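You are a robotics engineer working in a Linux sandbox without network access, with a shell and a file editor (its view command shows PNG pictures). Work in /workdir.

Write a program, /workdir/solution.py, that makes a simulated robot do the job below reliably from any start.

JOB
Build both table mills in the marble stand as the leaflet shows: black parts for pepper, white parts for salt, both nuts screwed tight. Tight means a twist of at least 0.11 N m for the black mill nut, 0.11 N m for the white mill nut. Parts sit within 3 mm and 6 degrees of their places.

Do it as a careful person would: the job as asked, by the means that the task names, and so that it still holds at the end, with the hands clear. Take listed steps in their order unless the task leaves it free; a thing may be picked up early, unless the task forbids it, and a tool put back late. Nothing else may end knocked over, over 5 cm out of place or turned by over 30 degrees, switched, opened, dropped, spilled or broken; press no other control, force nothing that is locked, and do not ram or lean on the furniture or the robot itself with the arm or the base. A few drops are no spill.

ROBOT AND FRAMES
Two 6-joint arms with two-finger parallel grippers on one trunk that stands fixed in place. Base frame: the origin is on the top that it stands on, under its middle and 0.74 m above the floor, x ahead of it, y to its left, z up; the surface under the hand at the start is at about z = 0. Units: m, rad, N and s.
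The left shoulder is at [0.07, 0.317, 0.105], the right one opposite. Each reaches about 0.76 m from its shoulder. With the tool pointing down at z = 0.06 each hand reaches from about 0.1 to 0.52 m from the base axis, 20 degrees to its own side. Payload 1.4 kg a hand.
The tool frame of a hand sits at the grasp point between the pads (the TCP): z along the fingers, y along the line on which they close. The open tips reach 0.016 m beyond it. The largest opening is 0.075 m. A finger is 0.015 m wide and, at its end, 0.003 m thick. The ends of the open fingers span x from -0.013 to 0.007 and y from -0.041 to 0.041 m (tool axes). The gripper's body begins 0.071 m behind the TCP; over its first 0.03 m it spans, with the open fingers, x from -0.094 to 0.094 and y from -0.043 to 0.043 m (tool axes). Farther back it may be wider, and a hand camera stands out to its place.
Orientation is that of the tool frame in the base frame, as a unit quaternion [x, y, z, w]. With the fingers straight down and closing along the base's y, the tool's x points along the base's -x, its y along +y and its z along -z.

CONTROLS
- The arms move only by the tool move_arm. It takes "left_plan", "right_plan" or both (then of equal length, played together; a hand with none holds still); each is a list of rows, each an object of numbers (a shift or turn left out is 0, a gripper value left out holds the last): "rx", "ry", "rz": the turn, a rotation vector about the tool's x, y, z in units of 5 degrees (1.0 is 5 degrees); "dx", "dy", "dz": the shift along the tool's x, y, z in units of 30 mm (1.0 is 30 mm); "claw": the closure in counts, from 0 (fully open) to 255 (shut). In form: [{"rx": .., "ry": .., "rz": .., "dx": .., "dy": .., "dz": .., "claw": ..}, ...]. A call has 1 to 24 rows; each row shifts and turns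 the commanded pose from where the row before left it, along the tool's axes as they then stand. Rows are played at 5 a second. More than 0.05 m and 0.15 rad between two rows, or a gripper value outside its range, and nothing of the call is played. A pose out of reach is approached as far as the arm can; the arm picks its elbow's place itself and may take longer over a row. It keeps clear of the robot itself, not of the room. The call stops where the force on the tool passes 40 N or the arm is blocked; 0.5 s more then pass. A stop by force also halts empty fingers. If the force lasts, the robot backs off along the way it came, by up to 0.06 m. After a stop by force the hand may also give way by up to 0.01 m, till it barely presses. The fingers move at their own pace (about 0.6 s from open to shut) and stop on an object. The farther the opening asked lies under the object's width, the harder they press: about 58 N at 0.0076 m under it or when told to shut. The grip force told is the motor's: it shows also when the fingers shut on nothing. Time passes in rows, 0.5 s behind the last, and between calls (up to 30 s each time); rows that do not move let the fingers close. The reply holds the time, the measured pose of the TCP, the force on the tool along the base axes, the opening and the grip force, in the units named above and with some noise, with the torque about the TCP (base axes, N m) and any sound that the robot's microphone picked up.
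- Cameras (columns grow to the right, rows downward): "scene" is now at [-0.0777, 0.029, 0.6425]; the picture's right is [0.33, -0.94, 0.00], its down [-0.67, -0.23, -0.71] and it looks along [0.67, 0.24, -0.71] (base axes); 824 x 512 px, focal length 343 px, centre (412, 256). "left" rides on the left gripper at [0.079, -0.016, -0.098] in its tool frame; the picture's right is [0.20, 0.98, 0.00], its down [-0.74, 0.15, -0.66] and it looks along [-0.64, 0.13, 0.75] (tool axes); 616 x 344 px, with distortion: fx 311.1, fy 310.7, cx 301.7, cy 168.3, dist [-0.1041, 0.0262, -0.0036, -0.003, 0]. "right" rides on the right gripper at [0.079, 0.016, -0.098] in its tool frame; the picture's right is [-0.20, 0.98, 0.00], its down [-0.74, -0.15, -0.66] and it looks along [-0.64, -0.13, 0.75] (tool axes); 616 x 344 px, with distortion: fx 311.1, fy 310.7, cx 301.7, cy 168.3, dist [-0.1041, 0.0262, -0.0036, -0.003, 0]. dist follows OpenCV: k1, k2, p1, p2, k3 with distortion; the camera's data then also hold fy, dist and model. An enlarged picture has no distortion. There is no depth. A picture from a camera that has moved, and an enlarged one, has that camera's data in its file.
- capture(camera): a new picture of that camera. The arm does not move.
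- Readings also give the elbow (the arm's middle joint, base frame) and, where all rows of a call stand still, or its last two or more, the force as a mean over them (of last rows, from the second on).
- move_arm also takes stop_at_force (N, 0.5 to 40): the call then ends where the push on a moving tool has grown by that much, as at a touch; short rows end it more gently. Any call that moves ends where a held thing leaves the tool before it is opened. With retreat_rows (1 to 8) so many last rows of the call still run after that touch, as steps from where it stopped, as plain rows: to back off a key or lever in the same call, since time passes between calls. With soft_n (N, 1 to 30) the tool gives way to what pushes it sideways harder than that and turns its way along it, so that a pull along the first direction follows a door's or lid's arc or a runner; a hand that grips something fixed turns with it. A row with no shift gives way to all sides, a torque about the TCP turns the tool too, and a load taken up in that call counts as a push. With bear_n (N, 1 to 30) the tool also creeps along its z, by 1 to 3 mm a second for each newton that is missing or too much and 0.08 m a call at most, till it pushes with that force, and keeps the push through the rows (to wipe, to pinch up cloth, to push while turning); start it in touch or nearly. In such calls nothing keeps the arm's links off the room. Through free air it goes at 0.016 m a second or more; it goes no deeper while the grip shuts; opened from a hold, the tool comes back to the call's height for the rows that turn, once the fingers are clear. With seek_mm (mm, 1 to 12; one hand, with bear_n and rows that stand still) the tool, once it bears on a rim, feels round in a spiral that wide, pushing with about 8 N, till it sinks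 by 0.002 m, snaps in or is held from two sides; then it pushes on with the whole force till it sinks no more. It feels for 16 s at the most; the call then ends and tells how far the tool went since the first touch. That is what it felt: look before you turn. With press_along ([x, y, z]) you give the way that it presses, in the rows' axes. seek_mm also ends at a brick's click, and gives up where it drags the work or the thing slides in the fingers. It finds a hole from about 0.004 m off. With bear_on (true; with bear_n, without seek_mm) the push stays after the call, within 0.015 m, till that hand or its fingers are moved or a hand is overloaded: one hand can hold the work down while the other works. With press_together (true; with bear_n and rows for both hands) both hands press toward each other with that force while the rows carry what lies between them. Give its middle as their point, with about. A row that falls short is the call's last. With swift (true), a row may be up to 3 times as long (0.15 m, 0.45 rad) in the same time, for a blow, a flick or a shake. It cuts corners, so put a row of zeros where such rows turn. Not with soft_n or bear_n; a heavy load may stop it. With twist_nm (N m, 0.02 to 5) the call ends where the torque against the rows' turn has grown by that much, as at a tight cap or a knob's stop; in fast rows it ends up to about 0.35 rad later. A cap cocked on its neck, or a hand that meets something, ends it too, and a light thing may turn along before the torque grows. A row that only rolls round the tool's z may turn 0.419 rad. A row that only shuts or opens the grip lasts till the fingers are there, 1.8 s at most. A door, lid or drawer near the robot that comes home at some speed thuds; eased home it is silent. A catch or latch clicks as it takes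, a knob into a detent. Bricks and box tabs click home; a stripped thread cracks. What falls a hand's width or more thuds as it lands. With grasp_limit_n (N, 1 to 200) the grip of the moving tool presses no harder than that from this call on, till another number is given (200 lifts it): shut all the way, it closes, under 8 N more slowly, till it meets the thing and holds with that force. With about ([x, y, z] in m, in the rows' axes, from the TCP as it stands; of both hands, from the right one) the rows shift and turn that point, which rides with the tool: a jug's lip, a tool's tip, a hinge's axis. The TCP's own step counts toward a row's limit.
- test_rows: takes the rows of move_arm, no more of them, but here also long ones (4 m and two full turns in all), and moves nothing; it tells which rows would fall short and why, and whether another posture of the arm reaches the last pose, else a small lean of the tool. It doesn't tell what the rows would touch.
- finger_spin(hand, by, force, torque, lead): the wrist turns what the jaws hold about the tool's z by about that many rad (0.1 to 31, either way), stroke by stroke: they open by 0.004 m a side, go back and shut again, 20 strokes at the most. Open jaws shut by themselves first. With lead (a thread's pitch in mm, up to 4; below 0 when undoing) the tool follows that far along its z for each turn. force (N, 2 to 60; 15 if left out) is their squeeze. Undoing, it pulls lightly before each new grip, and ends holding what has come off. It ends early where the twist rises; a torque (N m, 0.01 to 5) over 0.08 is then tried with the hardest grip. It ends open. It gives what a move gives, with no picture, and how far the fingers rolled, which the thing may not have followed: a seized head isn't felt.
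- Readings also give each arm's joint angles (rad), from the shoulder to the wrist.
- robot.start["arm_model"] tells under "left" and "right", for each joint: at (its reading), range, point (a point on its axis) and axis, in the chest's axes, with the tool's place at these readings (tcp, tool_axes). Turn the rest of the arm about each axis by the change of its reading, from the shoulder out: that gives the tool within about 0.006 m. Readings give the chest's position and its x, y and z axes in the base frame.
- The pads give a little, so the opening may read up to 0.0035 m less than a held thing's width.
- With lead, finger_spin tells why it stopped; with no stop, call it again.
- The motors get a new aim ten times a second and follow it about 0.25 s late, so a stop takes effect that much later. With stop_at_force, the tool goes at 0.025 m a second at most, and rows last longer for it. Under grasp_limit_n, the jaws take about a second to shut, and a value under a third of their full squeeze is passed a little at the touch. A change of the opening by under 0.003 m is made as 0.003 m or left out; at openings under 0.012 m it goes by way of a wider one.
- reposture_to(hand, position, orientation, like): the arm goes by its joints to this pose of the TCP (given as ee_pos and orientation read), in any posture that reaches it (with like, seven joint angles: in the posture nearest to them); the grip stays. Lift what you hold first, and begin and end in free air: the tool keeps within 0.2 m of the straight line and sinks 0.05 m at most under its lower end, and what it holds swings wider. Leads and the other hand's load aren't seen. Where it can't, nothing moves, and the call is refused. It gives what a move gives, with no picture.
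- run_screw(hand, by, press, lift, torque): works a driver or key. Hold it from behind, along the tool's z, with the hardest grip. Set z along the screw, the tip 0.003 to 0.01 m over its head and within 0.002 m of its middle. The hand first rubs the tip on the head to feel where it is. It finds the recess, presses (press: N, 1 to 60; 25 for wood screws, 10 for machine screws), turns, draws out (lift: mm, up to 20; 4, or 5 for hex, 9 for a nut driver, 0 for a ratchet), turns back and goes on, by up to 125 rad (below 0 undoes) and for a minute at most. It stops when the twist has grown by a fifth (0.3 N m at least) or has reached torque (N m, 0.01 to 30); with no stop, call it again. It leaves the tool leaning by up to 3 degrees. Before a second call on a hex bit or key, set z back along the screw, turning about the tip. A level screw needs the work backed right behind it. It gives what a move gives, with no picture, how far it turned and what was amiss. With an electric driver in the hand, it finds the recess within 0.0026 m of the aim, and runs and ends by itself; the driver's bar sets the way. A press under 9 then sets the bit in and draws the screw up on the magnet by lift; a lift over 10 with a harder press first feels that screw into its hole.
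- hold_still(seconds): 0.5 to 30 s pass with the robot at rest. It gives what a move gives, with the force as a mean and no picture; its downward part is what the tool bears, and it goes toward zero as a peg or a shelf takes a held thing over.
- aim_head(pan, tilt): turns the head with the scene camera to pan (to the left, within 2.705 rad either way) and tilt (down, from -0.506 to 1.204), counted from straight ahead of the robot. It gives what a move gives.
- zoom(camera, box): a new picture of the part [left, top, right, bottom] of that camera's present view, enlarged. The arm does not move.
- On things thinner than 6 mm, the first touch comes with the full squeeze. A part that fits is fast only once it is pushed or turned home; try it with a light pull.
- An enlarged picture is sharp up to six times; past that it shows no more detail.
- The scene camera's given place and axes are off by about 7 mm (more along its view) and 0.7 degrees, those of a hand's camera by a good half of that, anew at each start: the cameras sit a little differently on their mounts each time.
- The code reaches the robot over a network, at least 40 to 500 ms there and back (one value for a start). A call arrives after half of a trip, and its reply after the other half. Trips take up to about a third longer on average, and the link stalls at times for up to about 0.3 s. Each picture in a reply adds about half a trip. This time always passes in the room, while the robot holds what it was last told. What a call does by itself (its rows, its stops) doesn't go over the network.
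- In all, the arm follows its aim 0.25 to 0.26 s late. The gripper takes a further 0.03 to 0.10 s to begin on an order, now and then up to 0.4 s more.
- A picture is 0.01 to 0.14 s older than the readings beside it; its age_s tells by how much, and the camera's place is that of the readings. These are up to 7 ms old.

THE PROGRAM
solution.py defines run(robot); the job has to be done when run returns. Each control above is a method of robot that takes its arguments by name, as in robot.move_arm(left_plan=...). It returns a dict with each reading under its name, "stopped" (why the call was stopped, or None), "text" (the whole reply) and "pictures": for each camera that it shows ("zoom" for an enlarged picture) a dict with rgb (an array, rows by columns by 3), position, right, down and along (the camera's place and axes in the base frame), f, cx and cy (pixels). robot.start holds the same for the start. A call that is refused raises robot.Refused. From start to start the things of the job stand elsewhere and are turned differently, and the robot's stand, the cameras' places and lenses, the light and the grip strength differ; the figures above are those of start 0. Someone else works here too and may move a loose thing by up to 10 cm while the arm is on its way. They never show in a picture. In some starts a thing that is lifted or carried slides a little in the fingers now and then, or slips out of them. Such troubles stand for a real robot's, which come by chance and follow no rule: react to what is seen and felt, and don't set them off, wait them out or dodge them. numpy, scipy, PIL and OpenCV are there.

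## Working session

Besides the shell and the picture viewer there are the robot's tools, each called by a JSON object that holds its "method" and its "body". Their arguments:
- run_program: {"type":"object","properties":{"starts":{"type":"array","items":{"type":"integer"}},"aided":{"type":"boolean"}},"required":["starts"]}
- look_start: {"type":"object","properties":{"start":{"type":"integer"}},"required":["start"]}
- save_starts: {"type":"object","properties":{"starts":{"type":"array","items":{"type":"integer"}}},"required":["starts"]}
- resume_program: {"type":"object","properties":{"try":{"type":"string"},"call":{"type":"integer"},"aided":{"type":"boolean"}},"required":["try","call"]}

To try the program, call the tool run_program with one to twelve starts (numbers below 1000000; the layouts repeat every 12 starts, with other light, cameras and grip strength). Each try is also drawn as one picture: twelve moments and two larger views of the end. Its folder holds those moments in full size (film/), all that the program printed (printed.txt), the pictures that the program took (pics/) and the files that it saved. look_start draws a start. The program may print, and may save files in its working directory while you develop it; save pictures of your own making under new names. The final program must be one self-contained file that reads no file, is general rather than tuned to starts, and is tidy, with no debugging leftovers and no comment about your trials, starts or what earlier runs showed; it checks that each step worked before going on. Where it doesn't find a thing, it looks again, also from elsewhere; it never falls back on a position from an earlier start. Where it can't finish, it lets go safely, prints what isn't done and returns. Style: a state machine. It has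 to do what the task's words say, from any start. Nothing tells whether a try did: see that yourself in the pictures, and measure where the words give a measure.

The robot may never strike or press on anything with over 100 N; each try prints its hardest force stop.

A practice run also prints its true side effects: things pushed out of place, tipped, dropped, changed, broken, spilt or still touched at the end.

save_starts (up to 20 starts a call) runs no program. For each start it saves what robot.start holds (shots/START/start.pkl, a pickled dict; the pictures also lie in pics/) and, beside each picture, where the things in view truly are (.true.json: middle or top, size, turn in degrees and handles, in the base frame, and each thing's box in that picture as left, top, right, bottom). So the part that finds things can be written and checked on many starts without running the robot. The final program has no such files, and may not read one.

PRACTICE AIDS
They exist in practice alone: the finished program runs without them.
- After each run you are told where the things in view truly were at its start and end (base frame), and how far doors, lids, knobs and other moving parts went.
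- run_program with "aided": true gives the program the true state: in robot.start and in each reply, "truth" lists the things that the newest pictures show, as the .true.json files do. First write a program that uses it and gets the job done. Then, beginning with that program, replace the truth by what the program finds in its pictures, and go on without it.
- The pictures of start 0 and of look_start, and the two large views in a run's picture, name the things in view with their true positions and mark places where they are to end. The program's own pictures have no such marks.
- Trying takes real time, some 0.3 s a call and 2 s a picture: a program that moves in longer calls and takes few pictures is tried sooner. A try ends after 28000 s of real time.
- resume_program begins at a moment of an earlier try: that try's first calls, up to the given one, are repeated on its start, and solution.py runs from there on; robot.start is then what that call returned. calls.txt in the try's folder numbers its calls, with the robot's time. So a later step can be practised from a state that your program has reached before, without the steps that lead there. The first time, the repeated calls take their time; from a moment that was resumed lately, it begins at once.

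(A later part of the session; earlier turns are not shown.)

{"method": "run_program", "body": {"starts": [12,15,16,17,19,20], "aided": true}}

```text
start 12: the program ran to its end; ended at 1061 s after 900 calls; force stops 0; side effects: none; picture: runs/030_start12/film.png
truly, at the start (base frame, m): marble mill stand middle [0.369, 0.289, 0.013], turned -86.0 degrees; peppercorn jar middle [0.52, -0.117, 0.074], turned 154.0 degrees; mill spring middle [0.138, 0.457, 0.008], turned 65.0 degrees; black grinding ring middle [0.351, 0.465, 0.012], turned -31.0 degrees; black grinding cone middle [0.281, 0.469, 0.01], turned 119.0 degrees; steel mill crown middle [0.451, 0.103, 0.025], turned 59.0 degrees; rock salt jar middle [0.335, 0.073, 0.074], turned -123.0 degrees; mill spring middle [0.487, 0.372, 0.008], turned -167.0 degrees; white grinding ring middle [0.574, 0.466, 0.012], turned 4.0 degrees; white grinding cone middle [0.421, 0.439, 0.01], turned -165.0 degrees; steel mill crown middle [0.47, 0.013, 0.025], turned 148.0 degrees; black mill nut middle [0.473, 0.509, 0.009], turned -36.0 degrees; white mill nut middle [0.479, 0.214, 0.009], turned -27.0 degrees; red crossbar middle [0.4, -0.3, 0.021], turned 0.0 degrees; bar rest middle [0.4, -0.255, 0.007], turned 0.0 degrees; funnel bridge middle [0.4, -0.215, 0.018], turned 0.0 degrees
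truly, at the end (base frame, m): marble mill stand middle [0.369, 0.289, 0.013], turned -86.0 degrees; peppercorn jar middle [0.083, 0.004, 0.025], turned -134.0 degrees; mill spring middle [0.138, 0.457, 0.008], turned 65.0 degrees; black grinding ring middle [0.351, 0.465, 0.012], turned -31.0 degrees; black grinding cone middle [0.281, 0.469, 0.01], turned 119.0 degrees; steel mill crown middle [0.451, 0.103, 0.025], turned 59.0 degrees; rock salt jar middle [0.38, 0.236, 0.086], turned -150.0 degrees; mill spring middle [0.487, 0.372, 0.008], turned -167.0 degrees; white grinding ring middle [0.574, 0.466, 0.012], turned 4.0 degrees; white grinding cone middle [0.421, 0.439, 0.01], turned -165.0 degrees; steel mill crown middle [0.47, 0.013, 0.025], turned 148.0 degrees; black mill nut middle [0.473, 0.509, 0.009], turned -36.0 degrees; white mill nut middle [0.479, 0.214, 0.009], turned -27.0 degrees; wooden plunger middle [0.23, -0.45, 0.017], turned 180.0 degrees; seed basket middle [0.23, -0.54, 0.025], turned -180.0 degrees; red press base middle [0.35, -0.465, 0.097], turned -90.0 degrees
RuntimeError('cap')

start 15: the program ran to its end; ended at 609 s after 570 calls; force stops 0; side effects: none; picture: runs/030_start15/film.png
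truly, at the start (base frame, m): marble mill stand middle [0.368, 0.299, 0.013], turned -89.0 degrees; peppercorn jar middle [0.404, 0.023, 0.074], turned 116.0 degrees; mill spring middle [0.451, 0.374, 0.008], turned -151.0 degrees; black grinding ring middle [0.417, 0.106, 0.012], turned -120.0 degrees; black grinding cone middle [0.407, 0.441, 0.01], turned -131.0 degrees; steel mill crown middle [0.558, -0.094, 0.025], turned -149.0 degrees; rock salt jar middle [0.208, 0.096, 0.074], turned -10.0 degrees; mill spring middle [0.292, 0.373, 0.008], turned 109.0 degrees; white grinding ring middle [0.142, 0.427, 0.012], turned -114.0 degrees; steel mill crown middle [0.315, 0.092, 0.025], turned 99.0 degrees; white mill nut middle [0.397, -0.076, 0.009], turned 50.0 degrees; red crossbar middle [0.4, -0.3, 0.021], turned 0.0 degrees; bar rest middle [0.4, -0.255, 0.007], turned 0.0 degrees; funnel bridge middle [0.4, -0.215, 0.018], turned 0.0 degrees; black thumb nut middle [0.465, -0.43, 0.009], turned -180.0 degrees; red press base middle [0.35, -0.465, 0.097], turned -90.0 degrees
truly, at the end (base frame, m): marble mill stand middle [0.368, 0.299, 0.013], turned -89.0 degrees; peppercorn jar middle [0.374, 0.355, 0.086], turned 157.0 degrees; mill spring middle [0.451, 0.374, 0.008], turned -151.0 degrees; black grinding ring middle [0.417, 0.106, 0.012], turned -120.0 degrees; black grinding cone middle [0.407, 0.441, 0.01], turned -131.0 degrees; steel mill crown middle [0.558, -0.094, 0.025], turned -149.0 degrees; rock salt jar middle [0.378, 0.245, 0.086], turned 161.0 degrees; mill spring middle [0.292, 0.373, 0.008], turned 109.0 degrees; white grinding ring middle [0.142, 0.427, 0.012], turned -114.0 degrees; white grinding cone middle [0.224, 0.411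, 0.019], turned 164.0 degrees; steel mill crown middle [0.313, 0.141, 0.025], turned 76.0 degrees; black mill nut middle [0.345, 0.577, 0.009], turned -175.0 degrees; white mill nut middle [0.403, -0.076, 0.009], turned 47.0 degrees
RuntimeError('until')

start 16: the program ran to its end; ended at 1130 s after 900 calls; force stops 0; side effects: none; picture: runs/030_start16/film.png
truly, at the start (base frame, m): marble mill stand middle [0.338, 0.267, 0.013], turned -91.0 degrees; peppercorn jar middle [0.152, 0.009, 0.074], turned -17.0 degrees; mill spring middle [0.327, 0.04, 0.008], turned 61.0 degrees; black grinding ring middle [0.466, 0.256, 0.012], turned 56.0 degrees; black grinding cone middle [0.435, 0.351, 0.01], turned -29.0 degrees; steel mill crown middle [0.226, -0.203, 0.025], turned -3.0 degrees; rock salt jar middle [0.461, -0.208, 0.074], turned -94.0 degrees; mill spring middle [0.411, 0.414, 0.008], turned -139.0 degrees; white grinding ring middle [0.157, 0.236, 0.012], turned 41.0 degrees; steel mill crown middle [0.402, 0.102, 0.025], turned 177.0 degrees; black mill nut middle [0.31, 0.421, 0.009], turned -99.0 degrees; white mill nut middle [0.492, 0.396, 0.009], turned -48.0 degrees; funnel bridge middle [0.4, -0.315, 0.018], turned 0.0 degrees; bar rest middle [0.4, -0.355, 0.007], turned 0.0 degrees; red crossbar middle [0.4, -0.4, 0.021], turned 0.0 degrees; mill parts board middle [0.245, 0.235, 0.01], turned -90.0 degrees
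truly, at the end (base frame, m): marble mill stand middle [0.338, 0.267, 0.013], turned -91.0 degrees; peppercorn jar middle [0.365, 0.483, 0.026], turned -41.0 degrees; mill spring middle [0.327, 0.04, 0.008], turned 61.0 degrees; black grinding ring middle [0.466, 0.256, 0.012], turned 56.0 degrees; black grinding cone middle [0.435, 0.351, 0.01], turned -29.0 degrees; steel mill crown middle [0.226, -0.203, 0.025], turned -3.0 degrees; rock salt jar middle [0.345, 0.212, 0.086], turned -1.0 degrees; mill spring middle [0.411, 0.414, 0.008], turned -139.0 degrees; white grinding ring middle [0.157, 0.236, 0.012], turned 41.0 degrees; white grinding cone middle [0.196, 0.431, 0.01], turned -80.0 degrees; steel mill crown middle [0.402, 0.102, 0.025], turned 177.0 degrees; black mill nut middle [0.286, 0.455, 0.009], turned -101.0 degrees; white mill nut middle [0.492, 0.396, 0.009], turned -48.0 degrees; mill parts board middle [0.245, 0.235, 0.01], turned -90.0 degrees; leaflet middle [0.614, 0.12, 0.133], turned -91.0 degrees
RuntimeError('cap')

start 17: the program ran to its end; ended at 308 s after 396 calls; force stops 0; side effects: none; picture: runs/030_start17/film.png
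truly, at the start (base frame, m): marble mill stand middle [0.29, 0.274, 0.013], turned -93.0 degrees; peppercorn jar middle [0.39, 0.026, 0.074], turned 3.0 degrees; mill spring middle [0.302, 0.082, 0.008], turned 33.0 degrees; black grinding ring middle [0.346, 0.527, 0.012], turned -144.0 degrees; black grinding cone middle [0.567, 0.394, 0.01], turned 140.0 degrees; steel mill crown middle [0.15, -0.104, 0.025], turned -178.0 degrees; rock salt jar middle [0.06, 0.128, 0.074], turned -156.0 degrees; mill spring middle [0.251, 0.133, 0.008], turned 84.0 degrees; white grinding ring middle [0.246, 0.496, 0.012], turned 103.0 degrees; steel mill crown middle [0.146, 0.045, 0.025], turned -81.0 degrees; black mill nut middle [0.399, 0.281, 0.009], turned -88.0 degrees; white mill nut middle [0.357, -0.045, 0.009], turned 75.0 degrees; funnel bridge middle [0.35, -0.265, 0.018], turned 0.0 degrees; red crossbar middle [0.35, -0.35, 0.021], turned 0.0 degrees; bar rest middle [0.35, -0.305, 0.007], turned 0.0 degrees; black thumb nut middle [0.415, -0.48, 0.009], turned -180.0 degrees
truly, at the end (base frame, m): 
RuntimeError('until')

start 19: the program ran to its end; ended at 850 s after 900 calls; force stops 0; side effects: none; picture: runs/030_start19/film.png
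truly, at the start (base frame, m): marble mill stand middle [0.298, 0.165, 0.013], turned -86.0 degrees; peppercorn jar middle [0.372, -0.311, 0.074], turned -87.0 degrees; mill spring middle [0.153, -0.142, 0.008], turned -138.0 degrees; black grinding ring middle [0.182, -0.01, 0.012], turned 141.0 degrees; black grinding cone middle [0.245, 0.37, 0.01], turned 9.0 degrees; steel mill crown middle [0.516, -0.348, 0.025], turned -107.0 degrees; rock salt jar middle [0.32, -0.203, 0.074], turned -126.0 degrees; mill spring middle [0.434, 0.099, 0.008], turned -103.0 degrees; white grinding ring middle [0.444, 0.256, 0.012], turned 126.0 degrees; white grinding cone middle [0.296, -0.297, 0.01], turned 10.0 degrees; steel mill crown middle [0.406, 0.032, 0.025], turned -177.0 degrees; black mill nut middle [0.402, 0.192, 0.009], turned 132.0 degrees; white mill nut middle [0.531, 0.309, 0.009], turned 131.0 degrees; funnel bridge middle [0.35, -0.415, 0.018], turned 0.0 degrees; bar rest middle [0.35, -0.455, 0.007], turned 0.0 degrees; red crossbar middle [0.35, -0.5, 0.021], turned 0.0 degrees
truly, at the end (base frame, m): marble mill stand middle [0.298, 0.165, 0.013], turned -86.0 degrees; peppercorn jar middle [0.301, 0.22, 0.086], turned 104.0 degrees; mill spring middle [0.153, -0.142, 0.008], turned -138.0 degrees; black grinding ring middle [0.182, -0.01, 0.012], turned 141.0 degrees; black grinding cone middle [0.245, 0.37, 0.01], turned 9.0 degrees; steel mill crown middle [0.516, -0.348, 0.025], turned -107.0 degrees; rock salt jar middle [0.369, -0.039, 0.026], turned -124.0 degrees; mill spring middle [0.434, 0.099, 0.008], turned -103.0 degrees; white grinding ring middle [0.444, 0.256, 0.012], turned 126.0 degrees; white grinding cone middle [0.296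, -0.297, 0.01], turned 10.0 degrees; steel mill crown middle [0.406, 0.032, 0.025], turned -177.0 degrees; black mill nut middle [0.402, 0.192, 0.009], turned 132.0 degrees; white mill nut middle [0.531, 0.309, 0.009], turned 131.0 degrees
RuntimeError('cap')

start 20: the program ran to its end; ended at 1190 s after 900 calls; force stops 0; side effects: none; picture: runs/030_start20/film.png
truly, at the start (base frame, m): marble mill stand middle [0.412, 0.259, 0.013], turned -122.0 degrees; peppercorn jar middle [0.455, -0.009, 0.074], turned -128.0 degrees; mill spring middle [0.27, 0.062, 0.006], turned 26.0 degrees; black grinding ring middle [0.216, 0.347, 0.012], turned -115.0 degrees; black grinding cone middle [0.571, 0.346, 0.01], turned 92.0 degrees; steel mill crown middle [0.46, -0.116, 0.025], turned 2.0 degrees; rock salt jar middle [0.146, -0.013, 0.074], turned 91.0 degrees; mill spring middle [0.184, 0.26, 0.017], turned -70.0 degrees; white grinding ring middle [0.275, 0.412, 0.012], turned -28.0 degrees; white grinding cone middle [0.185, -0.191, 0.01], turned -79.0 degrees; steel mill crown middle [0.244, -0.291, 0.025], turned -5.0 degrees; black mill nut middle [0.385, 0.08, 0.009], turned -74.0 degrees; white mill nut middle [0.326, -0.057, 0.009], turned -21.0 degrees; funnel bridge middle [0.4, -0.365, 0.018], turned 0.0 degrees; bar rest middle [0.4, -0.405, 0.007], turned 0.0 degrees; red crossbar middle [0.4, -0.45, 0.021], turned 0.0 degrees
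truly, at the end (base frame, m): marble mill stand middle [0.412, 0.259, 0.013], turned -122.0 degrees; peppercorn jar middle [0.474, 0.244, 0.049], turned 26.0 degrees; mill spring middle [0.267, 0.072, 0.006], turned 23.0 degrees; black grinding ring middle [0.216, 0.347, 0.012], turned -115.0 degrees; black grinding cone middle [0.571, 0.346, 0.01], turned 92.0 degrees; steel mill crown middle [0.46, -0.116, 0.025], turned 2.0 degrees; rock salt jar middle [0.39, 0.208, 0.086], turned 141.0 degrees; mill spring middle [0.183, 0.262, 0.017], turned -69.0 degrees; white grinding ring middle [0.275, 0.412, 0.012], turned -28.0 degrees; white grinding cone middle [0.185, -0.191, 0.01], turned -79.0 degrees; steel mill crown middle [0.244, -0.291, 0.025], turned -5.0 degrees; black mill nut middle [0.412, 0.1, 0.009], turned -71.0 degrees; white mill nut middle [0.326, -0.057, 0.009], turned -21.0 degrees; red crossbar middle [0.4, -0.45, 0.021], turned 0.0 degrees; wooden plunger middle [0.23, -0.6, 0.017], turned 180.0 degrees; funnel bridge middle [0.4, -0.365, 0.018], turned 0.0 degrees
RuntimeError('cap')
```

```bash
cd /workdir/dev; cat > jl.sh <<'E'
#!/bin/sh
# jl.sh RUN [cols] [max]: recovery-related lines
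grep -E "PICK|INJECT|UNMATCH|changes|recog|^[a-z_]+: |shove|in place|search |Error|END|does not|not done|refused" /workdir/runs/$1*/log.txt | sed 's/  */ /g; s/\[ /[/g; s/ \]/]/g; s/array//g; s/cpu[0-9]*//; s/ side -*0.0 / /' | awk '/^ search/{if(!s)printf " S"; printf " %s",$2; s=1; next}{if(s)print ""; s=0; print}' | cut -c1-${2:-150} | head -${3:-60}
E
for s in 12 16; do echo == $s; sh jl.sh 030_start$s 140 45; done
```

```text
== 12
[45 t17 ] PICK right black jar [525.2 -118.8 74.] lean 0.5 open 0.075 hold 0.076
 recog 48 jar+1.0:0.78/0.86 jar+1.0:0.78/0.86 pale 0.4 det 0.78 off [-9.1 -3.3 -10.9]
[97 t64 ] PICK left black jar [196.7 16.8 74.] lean 0.5 open 0.075 hold 0.076
 recog 100 jar+1.0:0.75/0.82 jar+1.0:0.74/0.81 pale 0.33 det 0.4 off [3.7 7. -3.2]
 INJECT 111 black jar row 11 at [294.9 169.5 144.]
deliver: injected: the held thing left the tool
 changes 152 []
 UNMATCHED [('peppercorn jar', ([274., -28., 26.]), 92)]
[155 t104 ] PICK left white jar [339.8 73.8 74.] lean 0.5 open 0.075 hold 0.076
 recog 158 jar+1.0:0.78/0.85 jar+1.0:0.78/0.85 pale 1.67 det 0.62 off [-1.3 5.3 -4.1]
 INJECT 169 white jar row 3 at [323.8 91.6 141.1]
deliver: injected: the held thing left the tool
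 changes 213 []
 UNMATCHED [('peppercorn jar', ([274., -28., 26.]), 92), ('rock salt jar', ([227., 90., 26.]), 92)]
 S 229 241
[244 t223 ] PICK left white jar [268.6 126.8 74.] lean 0.5 open 0.075 hold 0.076
 recog 247 jar+1.0:0.50/0.55 jar+1.0:0.49/0.54 jar+0.1:0.55/0.58 jar-0.0:0.54/0.55 pale 1.58 det 1.03 off [-16.1 -11.7 -31.3]
pick: the white jar is not where it was seen
 changes 287 []
 UNMATCHED [('peppercorn jar', ([274., -28., 26.]), 92), ('rock salt jar', ([227., 90., 26.]), 92)]
[290 t232 ] PICK left white jar [210.4 79.8 74.] lean 0.5 open 0.075 hold 0.076
 recog 293 jar+0.0:0.57/0.58 jar+1.0:0.48/0.52 jar+1.0:0.47/0.51 jar+0.0:0.51/0.52 pale 1.03 det 0.31 off [36.5 -86.7 -15.9]
[297 t268 ] PICK right black jar [246.9 -6.8 28.] lying lean 0.57 side -0.18 open 0.068 hold 0.023
 recog 300 jar-0.0:0.61/0.58 jar+0.0:0.53/0.57 jar+0.0:0.60/0.57 jar+0.0:0.53/0.57 pale 1.65 det 0.83 off [-6.2 3.5 12.4]
[304 t284 ] PICK right white jar [240.7 -3.4 28.] lying lean 0.14 open 0.026 hold 0.139
 recog 307 jar-0.1:0.58/0.59 jar+0.0:0.59/0.60 jar-0.1:0.54/0.55 jar-0.0:0.51/0.53 pale 1.37 det 1.09 off [-11.1 26.8 9.]
[311 t299 ] PICK left white jar [229.6 23.4 28.] lying lean 0.64 open 0.026 hold 0.125
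 recog 314 jar-0.0:0.50/0.55 jar-0.0:0.47/0.52 jar-0.0:0.46/0.51 jar-0.0:0.52/0.55 pale 1.11 det 0.96 off [13.1 3.6 -27.4]
pick: the white jar is not where it was seen
 changes 356 []
 UNMATCHED [('peppercorn jar', ([274., -28., 26.]), 92), ('rock salt jar', ([227., 90., 26.]), 92)]
 S 372
[376 t364 ] PICK right black jar [279.4 -27. 28.] lying lean -0.47 open 0.075 hold 0.068
 recog 379 jar-0.1:0.73/0.78 jar-0.0:0.71/0.75 jar-0.1:0.59/0.61 jar+0.0:0.50/0.54 pale 0.42 det 1.52 off [-8.6 -6.9 -3.7]
 changes 433 []
 UNMATCHED [('rock salt jar', ([227., 90., 26.]), 92)]
[436 t399 ] PICK left black jar [160.1 -11. 74.] lean 0.51 open 0.075 hold 0.076
 recog 439 jar+1.0:0.76/0.84 jar+1.0:0.76/0.83 pale 0.35 det 0.45 off [5. 6.4 -3.]
 INJECT 454 black jar row 9 at [296.1 95.2 144.5]
deliver: injected: the held thing left the tool
 changes 495 []
 UNMATCHED [('peppercorn jar', ([83., 5., 26.]), 92), ('rock salt jar', ([232., 108., 26.]), 92)]
[498 t452 ] PICK left white jar [213.6 94.3 74.] lean 0.5 open 0.075 hold 0.076
 recog 501 jar-0.1:0.61/0.61 jar-0.0:0.51/0.57 jar+0.0:0.51/0.52 jar-0.1:0.45/0.49 pale 0.99 det 0.54 off [24.7 -22.6 -63.2]
[504 t487 ] PICK right black jar [238.3 71.7 28.] lying lean 0.65 open 0.075 hold 0.023
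== 16
[43 t16 ] PICK left black jar [152.9 9.1 74.] lean 0.5 open 0.075 hold 0.076
 recog 46 jar+1.0:0.75/0.83 jar+1.0:0.75/0.82 pale 0.3 det 0.44 off [-4.7 9.3 -3.7]
 INJECT 61 black jar row 9 at [281. 134. 142.6]
deliver: injected: the held thing left the tool
[93 t64 ] PICK left black jar [204.1 57. 74.] lean 0.5 open 0.075 hold 0.076
 recog 96 jar+1.0:0.76/0.83 jar+1.0:0.75/0.83 pale 0.28 det 0.46 off [-7.3 5.7 -5.1]
 INJECT 111 black jar row 5 at [220.7 99.7 144.7]
deliver: injected: the held thing left the tool
 changes 149 []
 UNMATCHED [('peppercorn jar', ([147., 159., 26.]), 92)]
[152 t110 ] PICK right white jar [462.3 -208.5 74.] lean 0.5 open 0.075 hold 0.076
 recog 155 jar+1.0:0.81/0.89 jar+1.0:0.81/0.89 pale 1.74 det 0.94 off [0.9 8.4 2.8]
 changes 210 []
 UNMATCHED [('peppercorn jar', ([147., 159., 26.]), 92)]
[213 t171 ] PICK left white jar [233.5 -10.8 74.] lean 0.5 open 0.075 hold 0.076
 recog 216 jar+1.0:0.81/0.89 jar+1.0:0.80/0.88 pale 1.77 det 0.93 off [-4.9 6.2 -5.6]
the jar of the salt mill is in place
 S 264 273 284
[288 t294 ] PICK right black jar [146.9 159.1 28.] lying lean 0.27 open 0.075 hold 0.081
 recog 291 jar+0.0:0.78/0.81 jar+0.0:0.78/0.81 jar-0.0:0.56/0.57 jar-0.0:0.53/0.54 pale 0.61 det 0.72 off [-12.3 7.9 10.8]
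 changes 341 []
 UNMATCHED [('peppercorn jar', ([405., -104., 26.]), 92)]
 S 355 365 375 382 391 400 411 421 434 442 451 460 470 478 485
[491 t564 ] PICK right black jar [406.2 -93.2 28.] lying lean 0.24 open 0.026 hold 0.141
 recog 494 jar-0.1:0.76/0.80 jar-0.0:0.51/0.52 jar-0.0:0.47/0.48 jar-0.1:0.50/0.50 pale 0.42 det 0.49 off [-3.5 -3.8 -2.1]
[542 t604 ] PICK left black jar [211.4 0.7 74.] lean 0.5 open 0.075 hold 0.076
 recog 545 jar+1.0:0.75/0.83 jar+1.0:0.75/0.82 pale 0.29 det 0.48 off [-6.6 6.8 -4.7]
 INJECT 558 black jar row 22 at [336.4 319.7 150.]
deliver: injected: the held thing left the tool
 UNMATCHED [('peppercorn jar', ([365., 483., 26.]), 92)]
check: the jar is not seen on the pepper mill
 changes 630 []
 UNMATCHED [('peppercorn jar', ([365., 483., 26.]), 92)]
 S 644 653 662 672 680 689 699 709 718 727 737 747 756 764 774 780 788 799 812 819 826 837 848 857 863 871 882 890
[894 t1120 ] PICK left black jar [369.2 480.8 28.] lying lean 0.6 open 0.075 hold 0.039
 recog 897 jar-0.1:0.77/0.77 jar-0.0:0.62/0.61 jar-0.0:0.52/0.51 jar-0.0:0.44/0.44 pale 0.8 det 0.35 off [-1.2 -4.1 -12.]
 if NC[0]>OPT.get('cap',1e9): raise RuntimeError('cap')
RuntimeError: cap
[901 t1130 ] END
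```

```bash
cd /workdir; ls; ls dev; wc -l dev/p*.py; cat solution.py
```

```text
dev
pics
runs
shots
solution.py
start0
__pycache__
bak6
build.sh
crops.py
dbg.py
e1.py
e2.py
e3.py
e4.py
e5.py
ed.py
emu.py
exp_aided1.py
g.sh
geo.py
gr.py
hc.py
jl.sh
kin0.py
lay.py
lg.sh
lib0.py
mill.py
mont.py
ov.py
ovs.py
p1_base.py
p2_vision.py
p3_arm.py
p4_world.py
p5_survey.py
p6_plan.py
p7_scout.py
p8_pick.py
p9_fit.py
p9_job.py
pics.py
plot.py
rec.py
rep.py
show.py
sm.py
stub.py
t1.py
t10.py
t11.py
t12.py
t13.py
t14.py
t15.py
t16.py
t17.py
t18.py
t19.py
t2.py
t20.py
t21.py
t22.py
t23.py
t24.py
t25.py
t26.py
t27.py
t28.py
t29.py
t3.py
t30.py
t31.py
t32.py
t33.py
t34.py
t35.py
t4.py
t5.py
t6.py
t7.py
t8.py
t9.py
vt.py
   127 dev/p1_base.py
   498 dev/p2_vision.py
   336 dev/p3_arm.py
   160 dev/p4_world.py
   297 dev/p5_survey.py
   153 dev/p6_plan.py
   100 dev/p7_scout.py
   323 dev/p8_pick.py
   416 dev/p9_fit.py
   181 dev/p9_job.py
    16 dev/pics.py
     8 dev/plot.py
  2615 total
import sys; sys.path.insert(0,'/workdir/dev')
import mill, dbg, traceback
dbg.OPT.update(pkl=True,snap=True,cap=900,drop=dict(jar=.8),most=dict(jar=3),only_to_mill=True,until='spring')
def run(robot):
    try: mill.run(robot)
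    except Exception as e: dbg.print(traceback.format_exc()); print(repr(e))
    finally: dbg.print(dbg.now(),'END')
```

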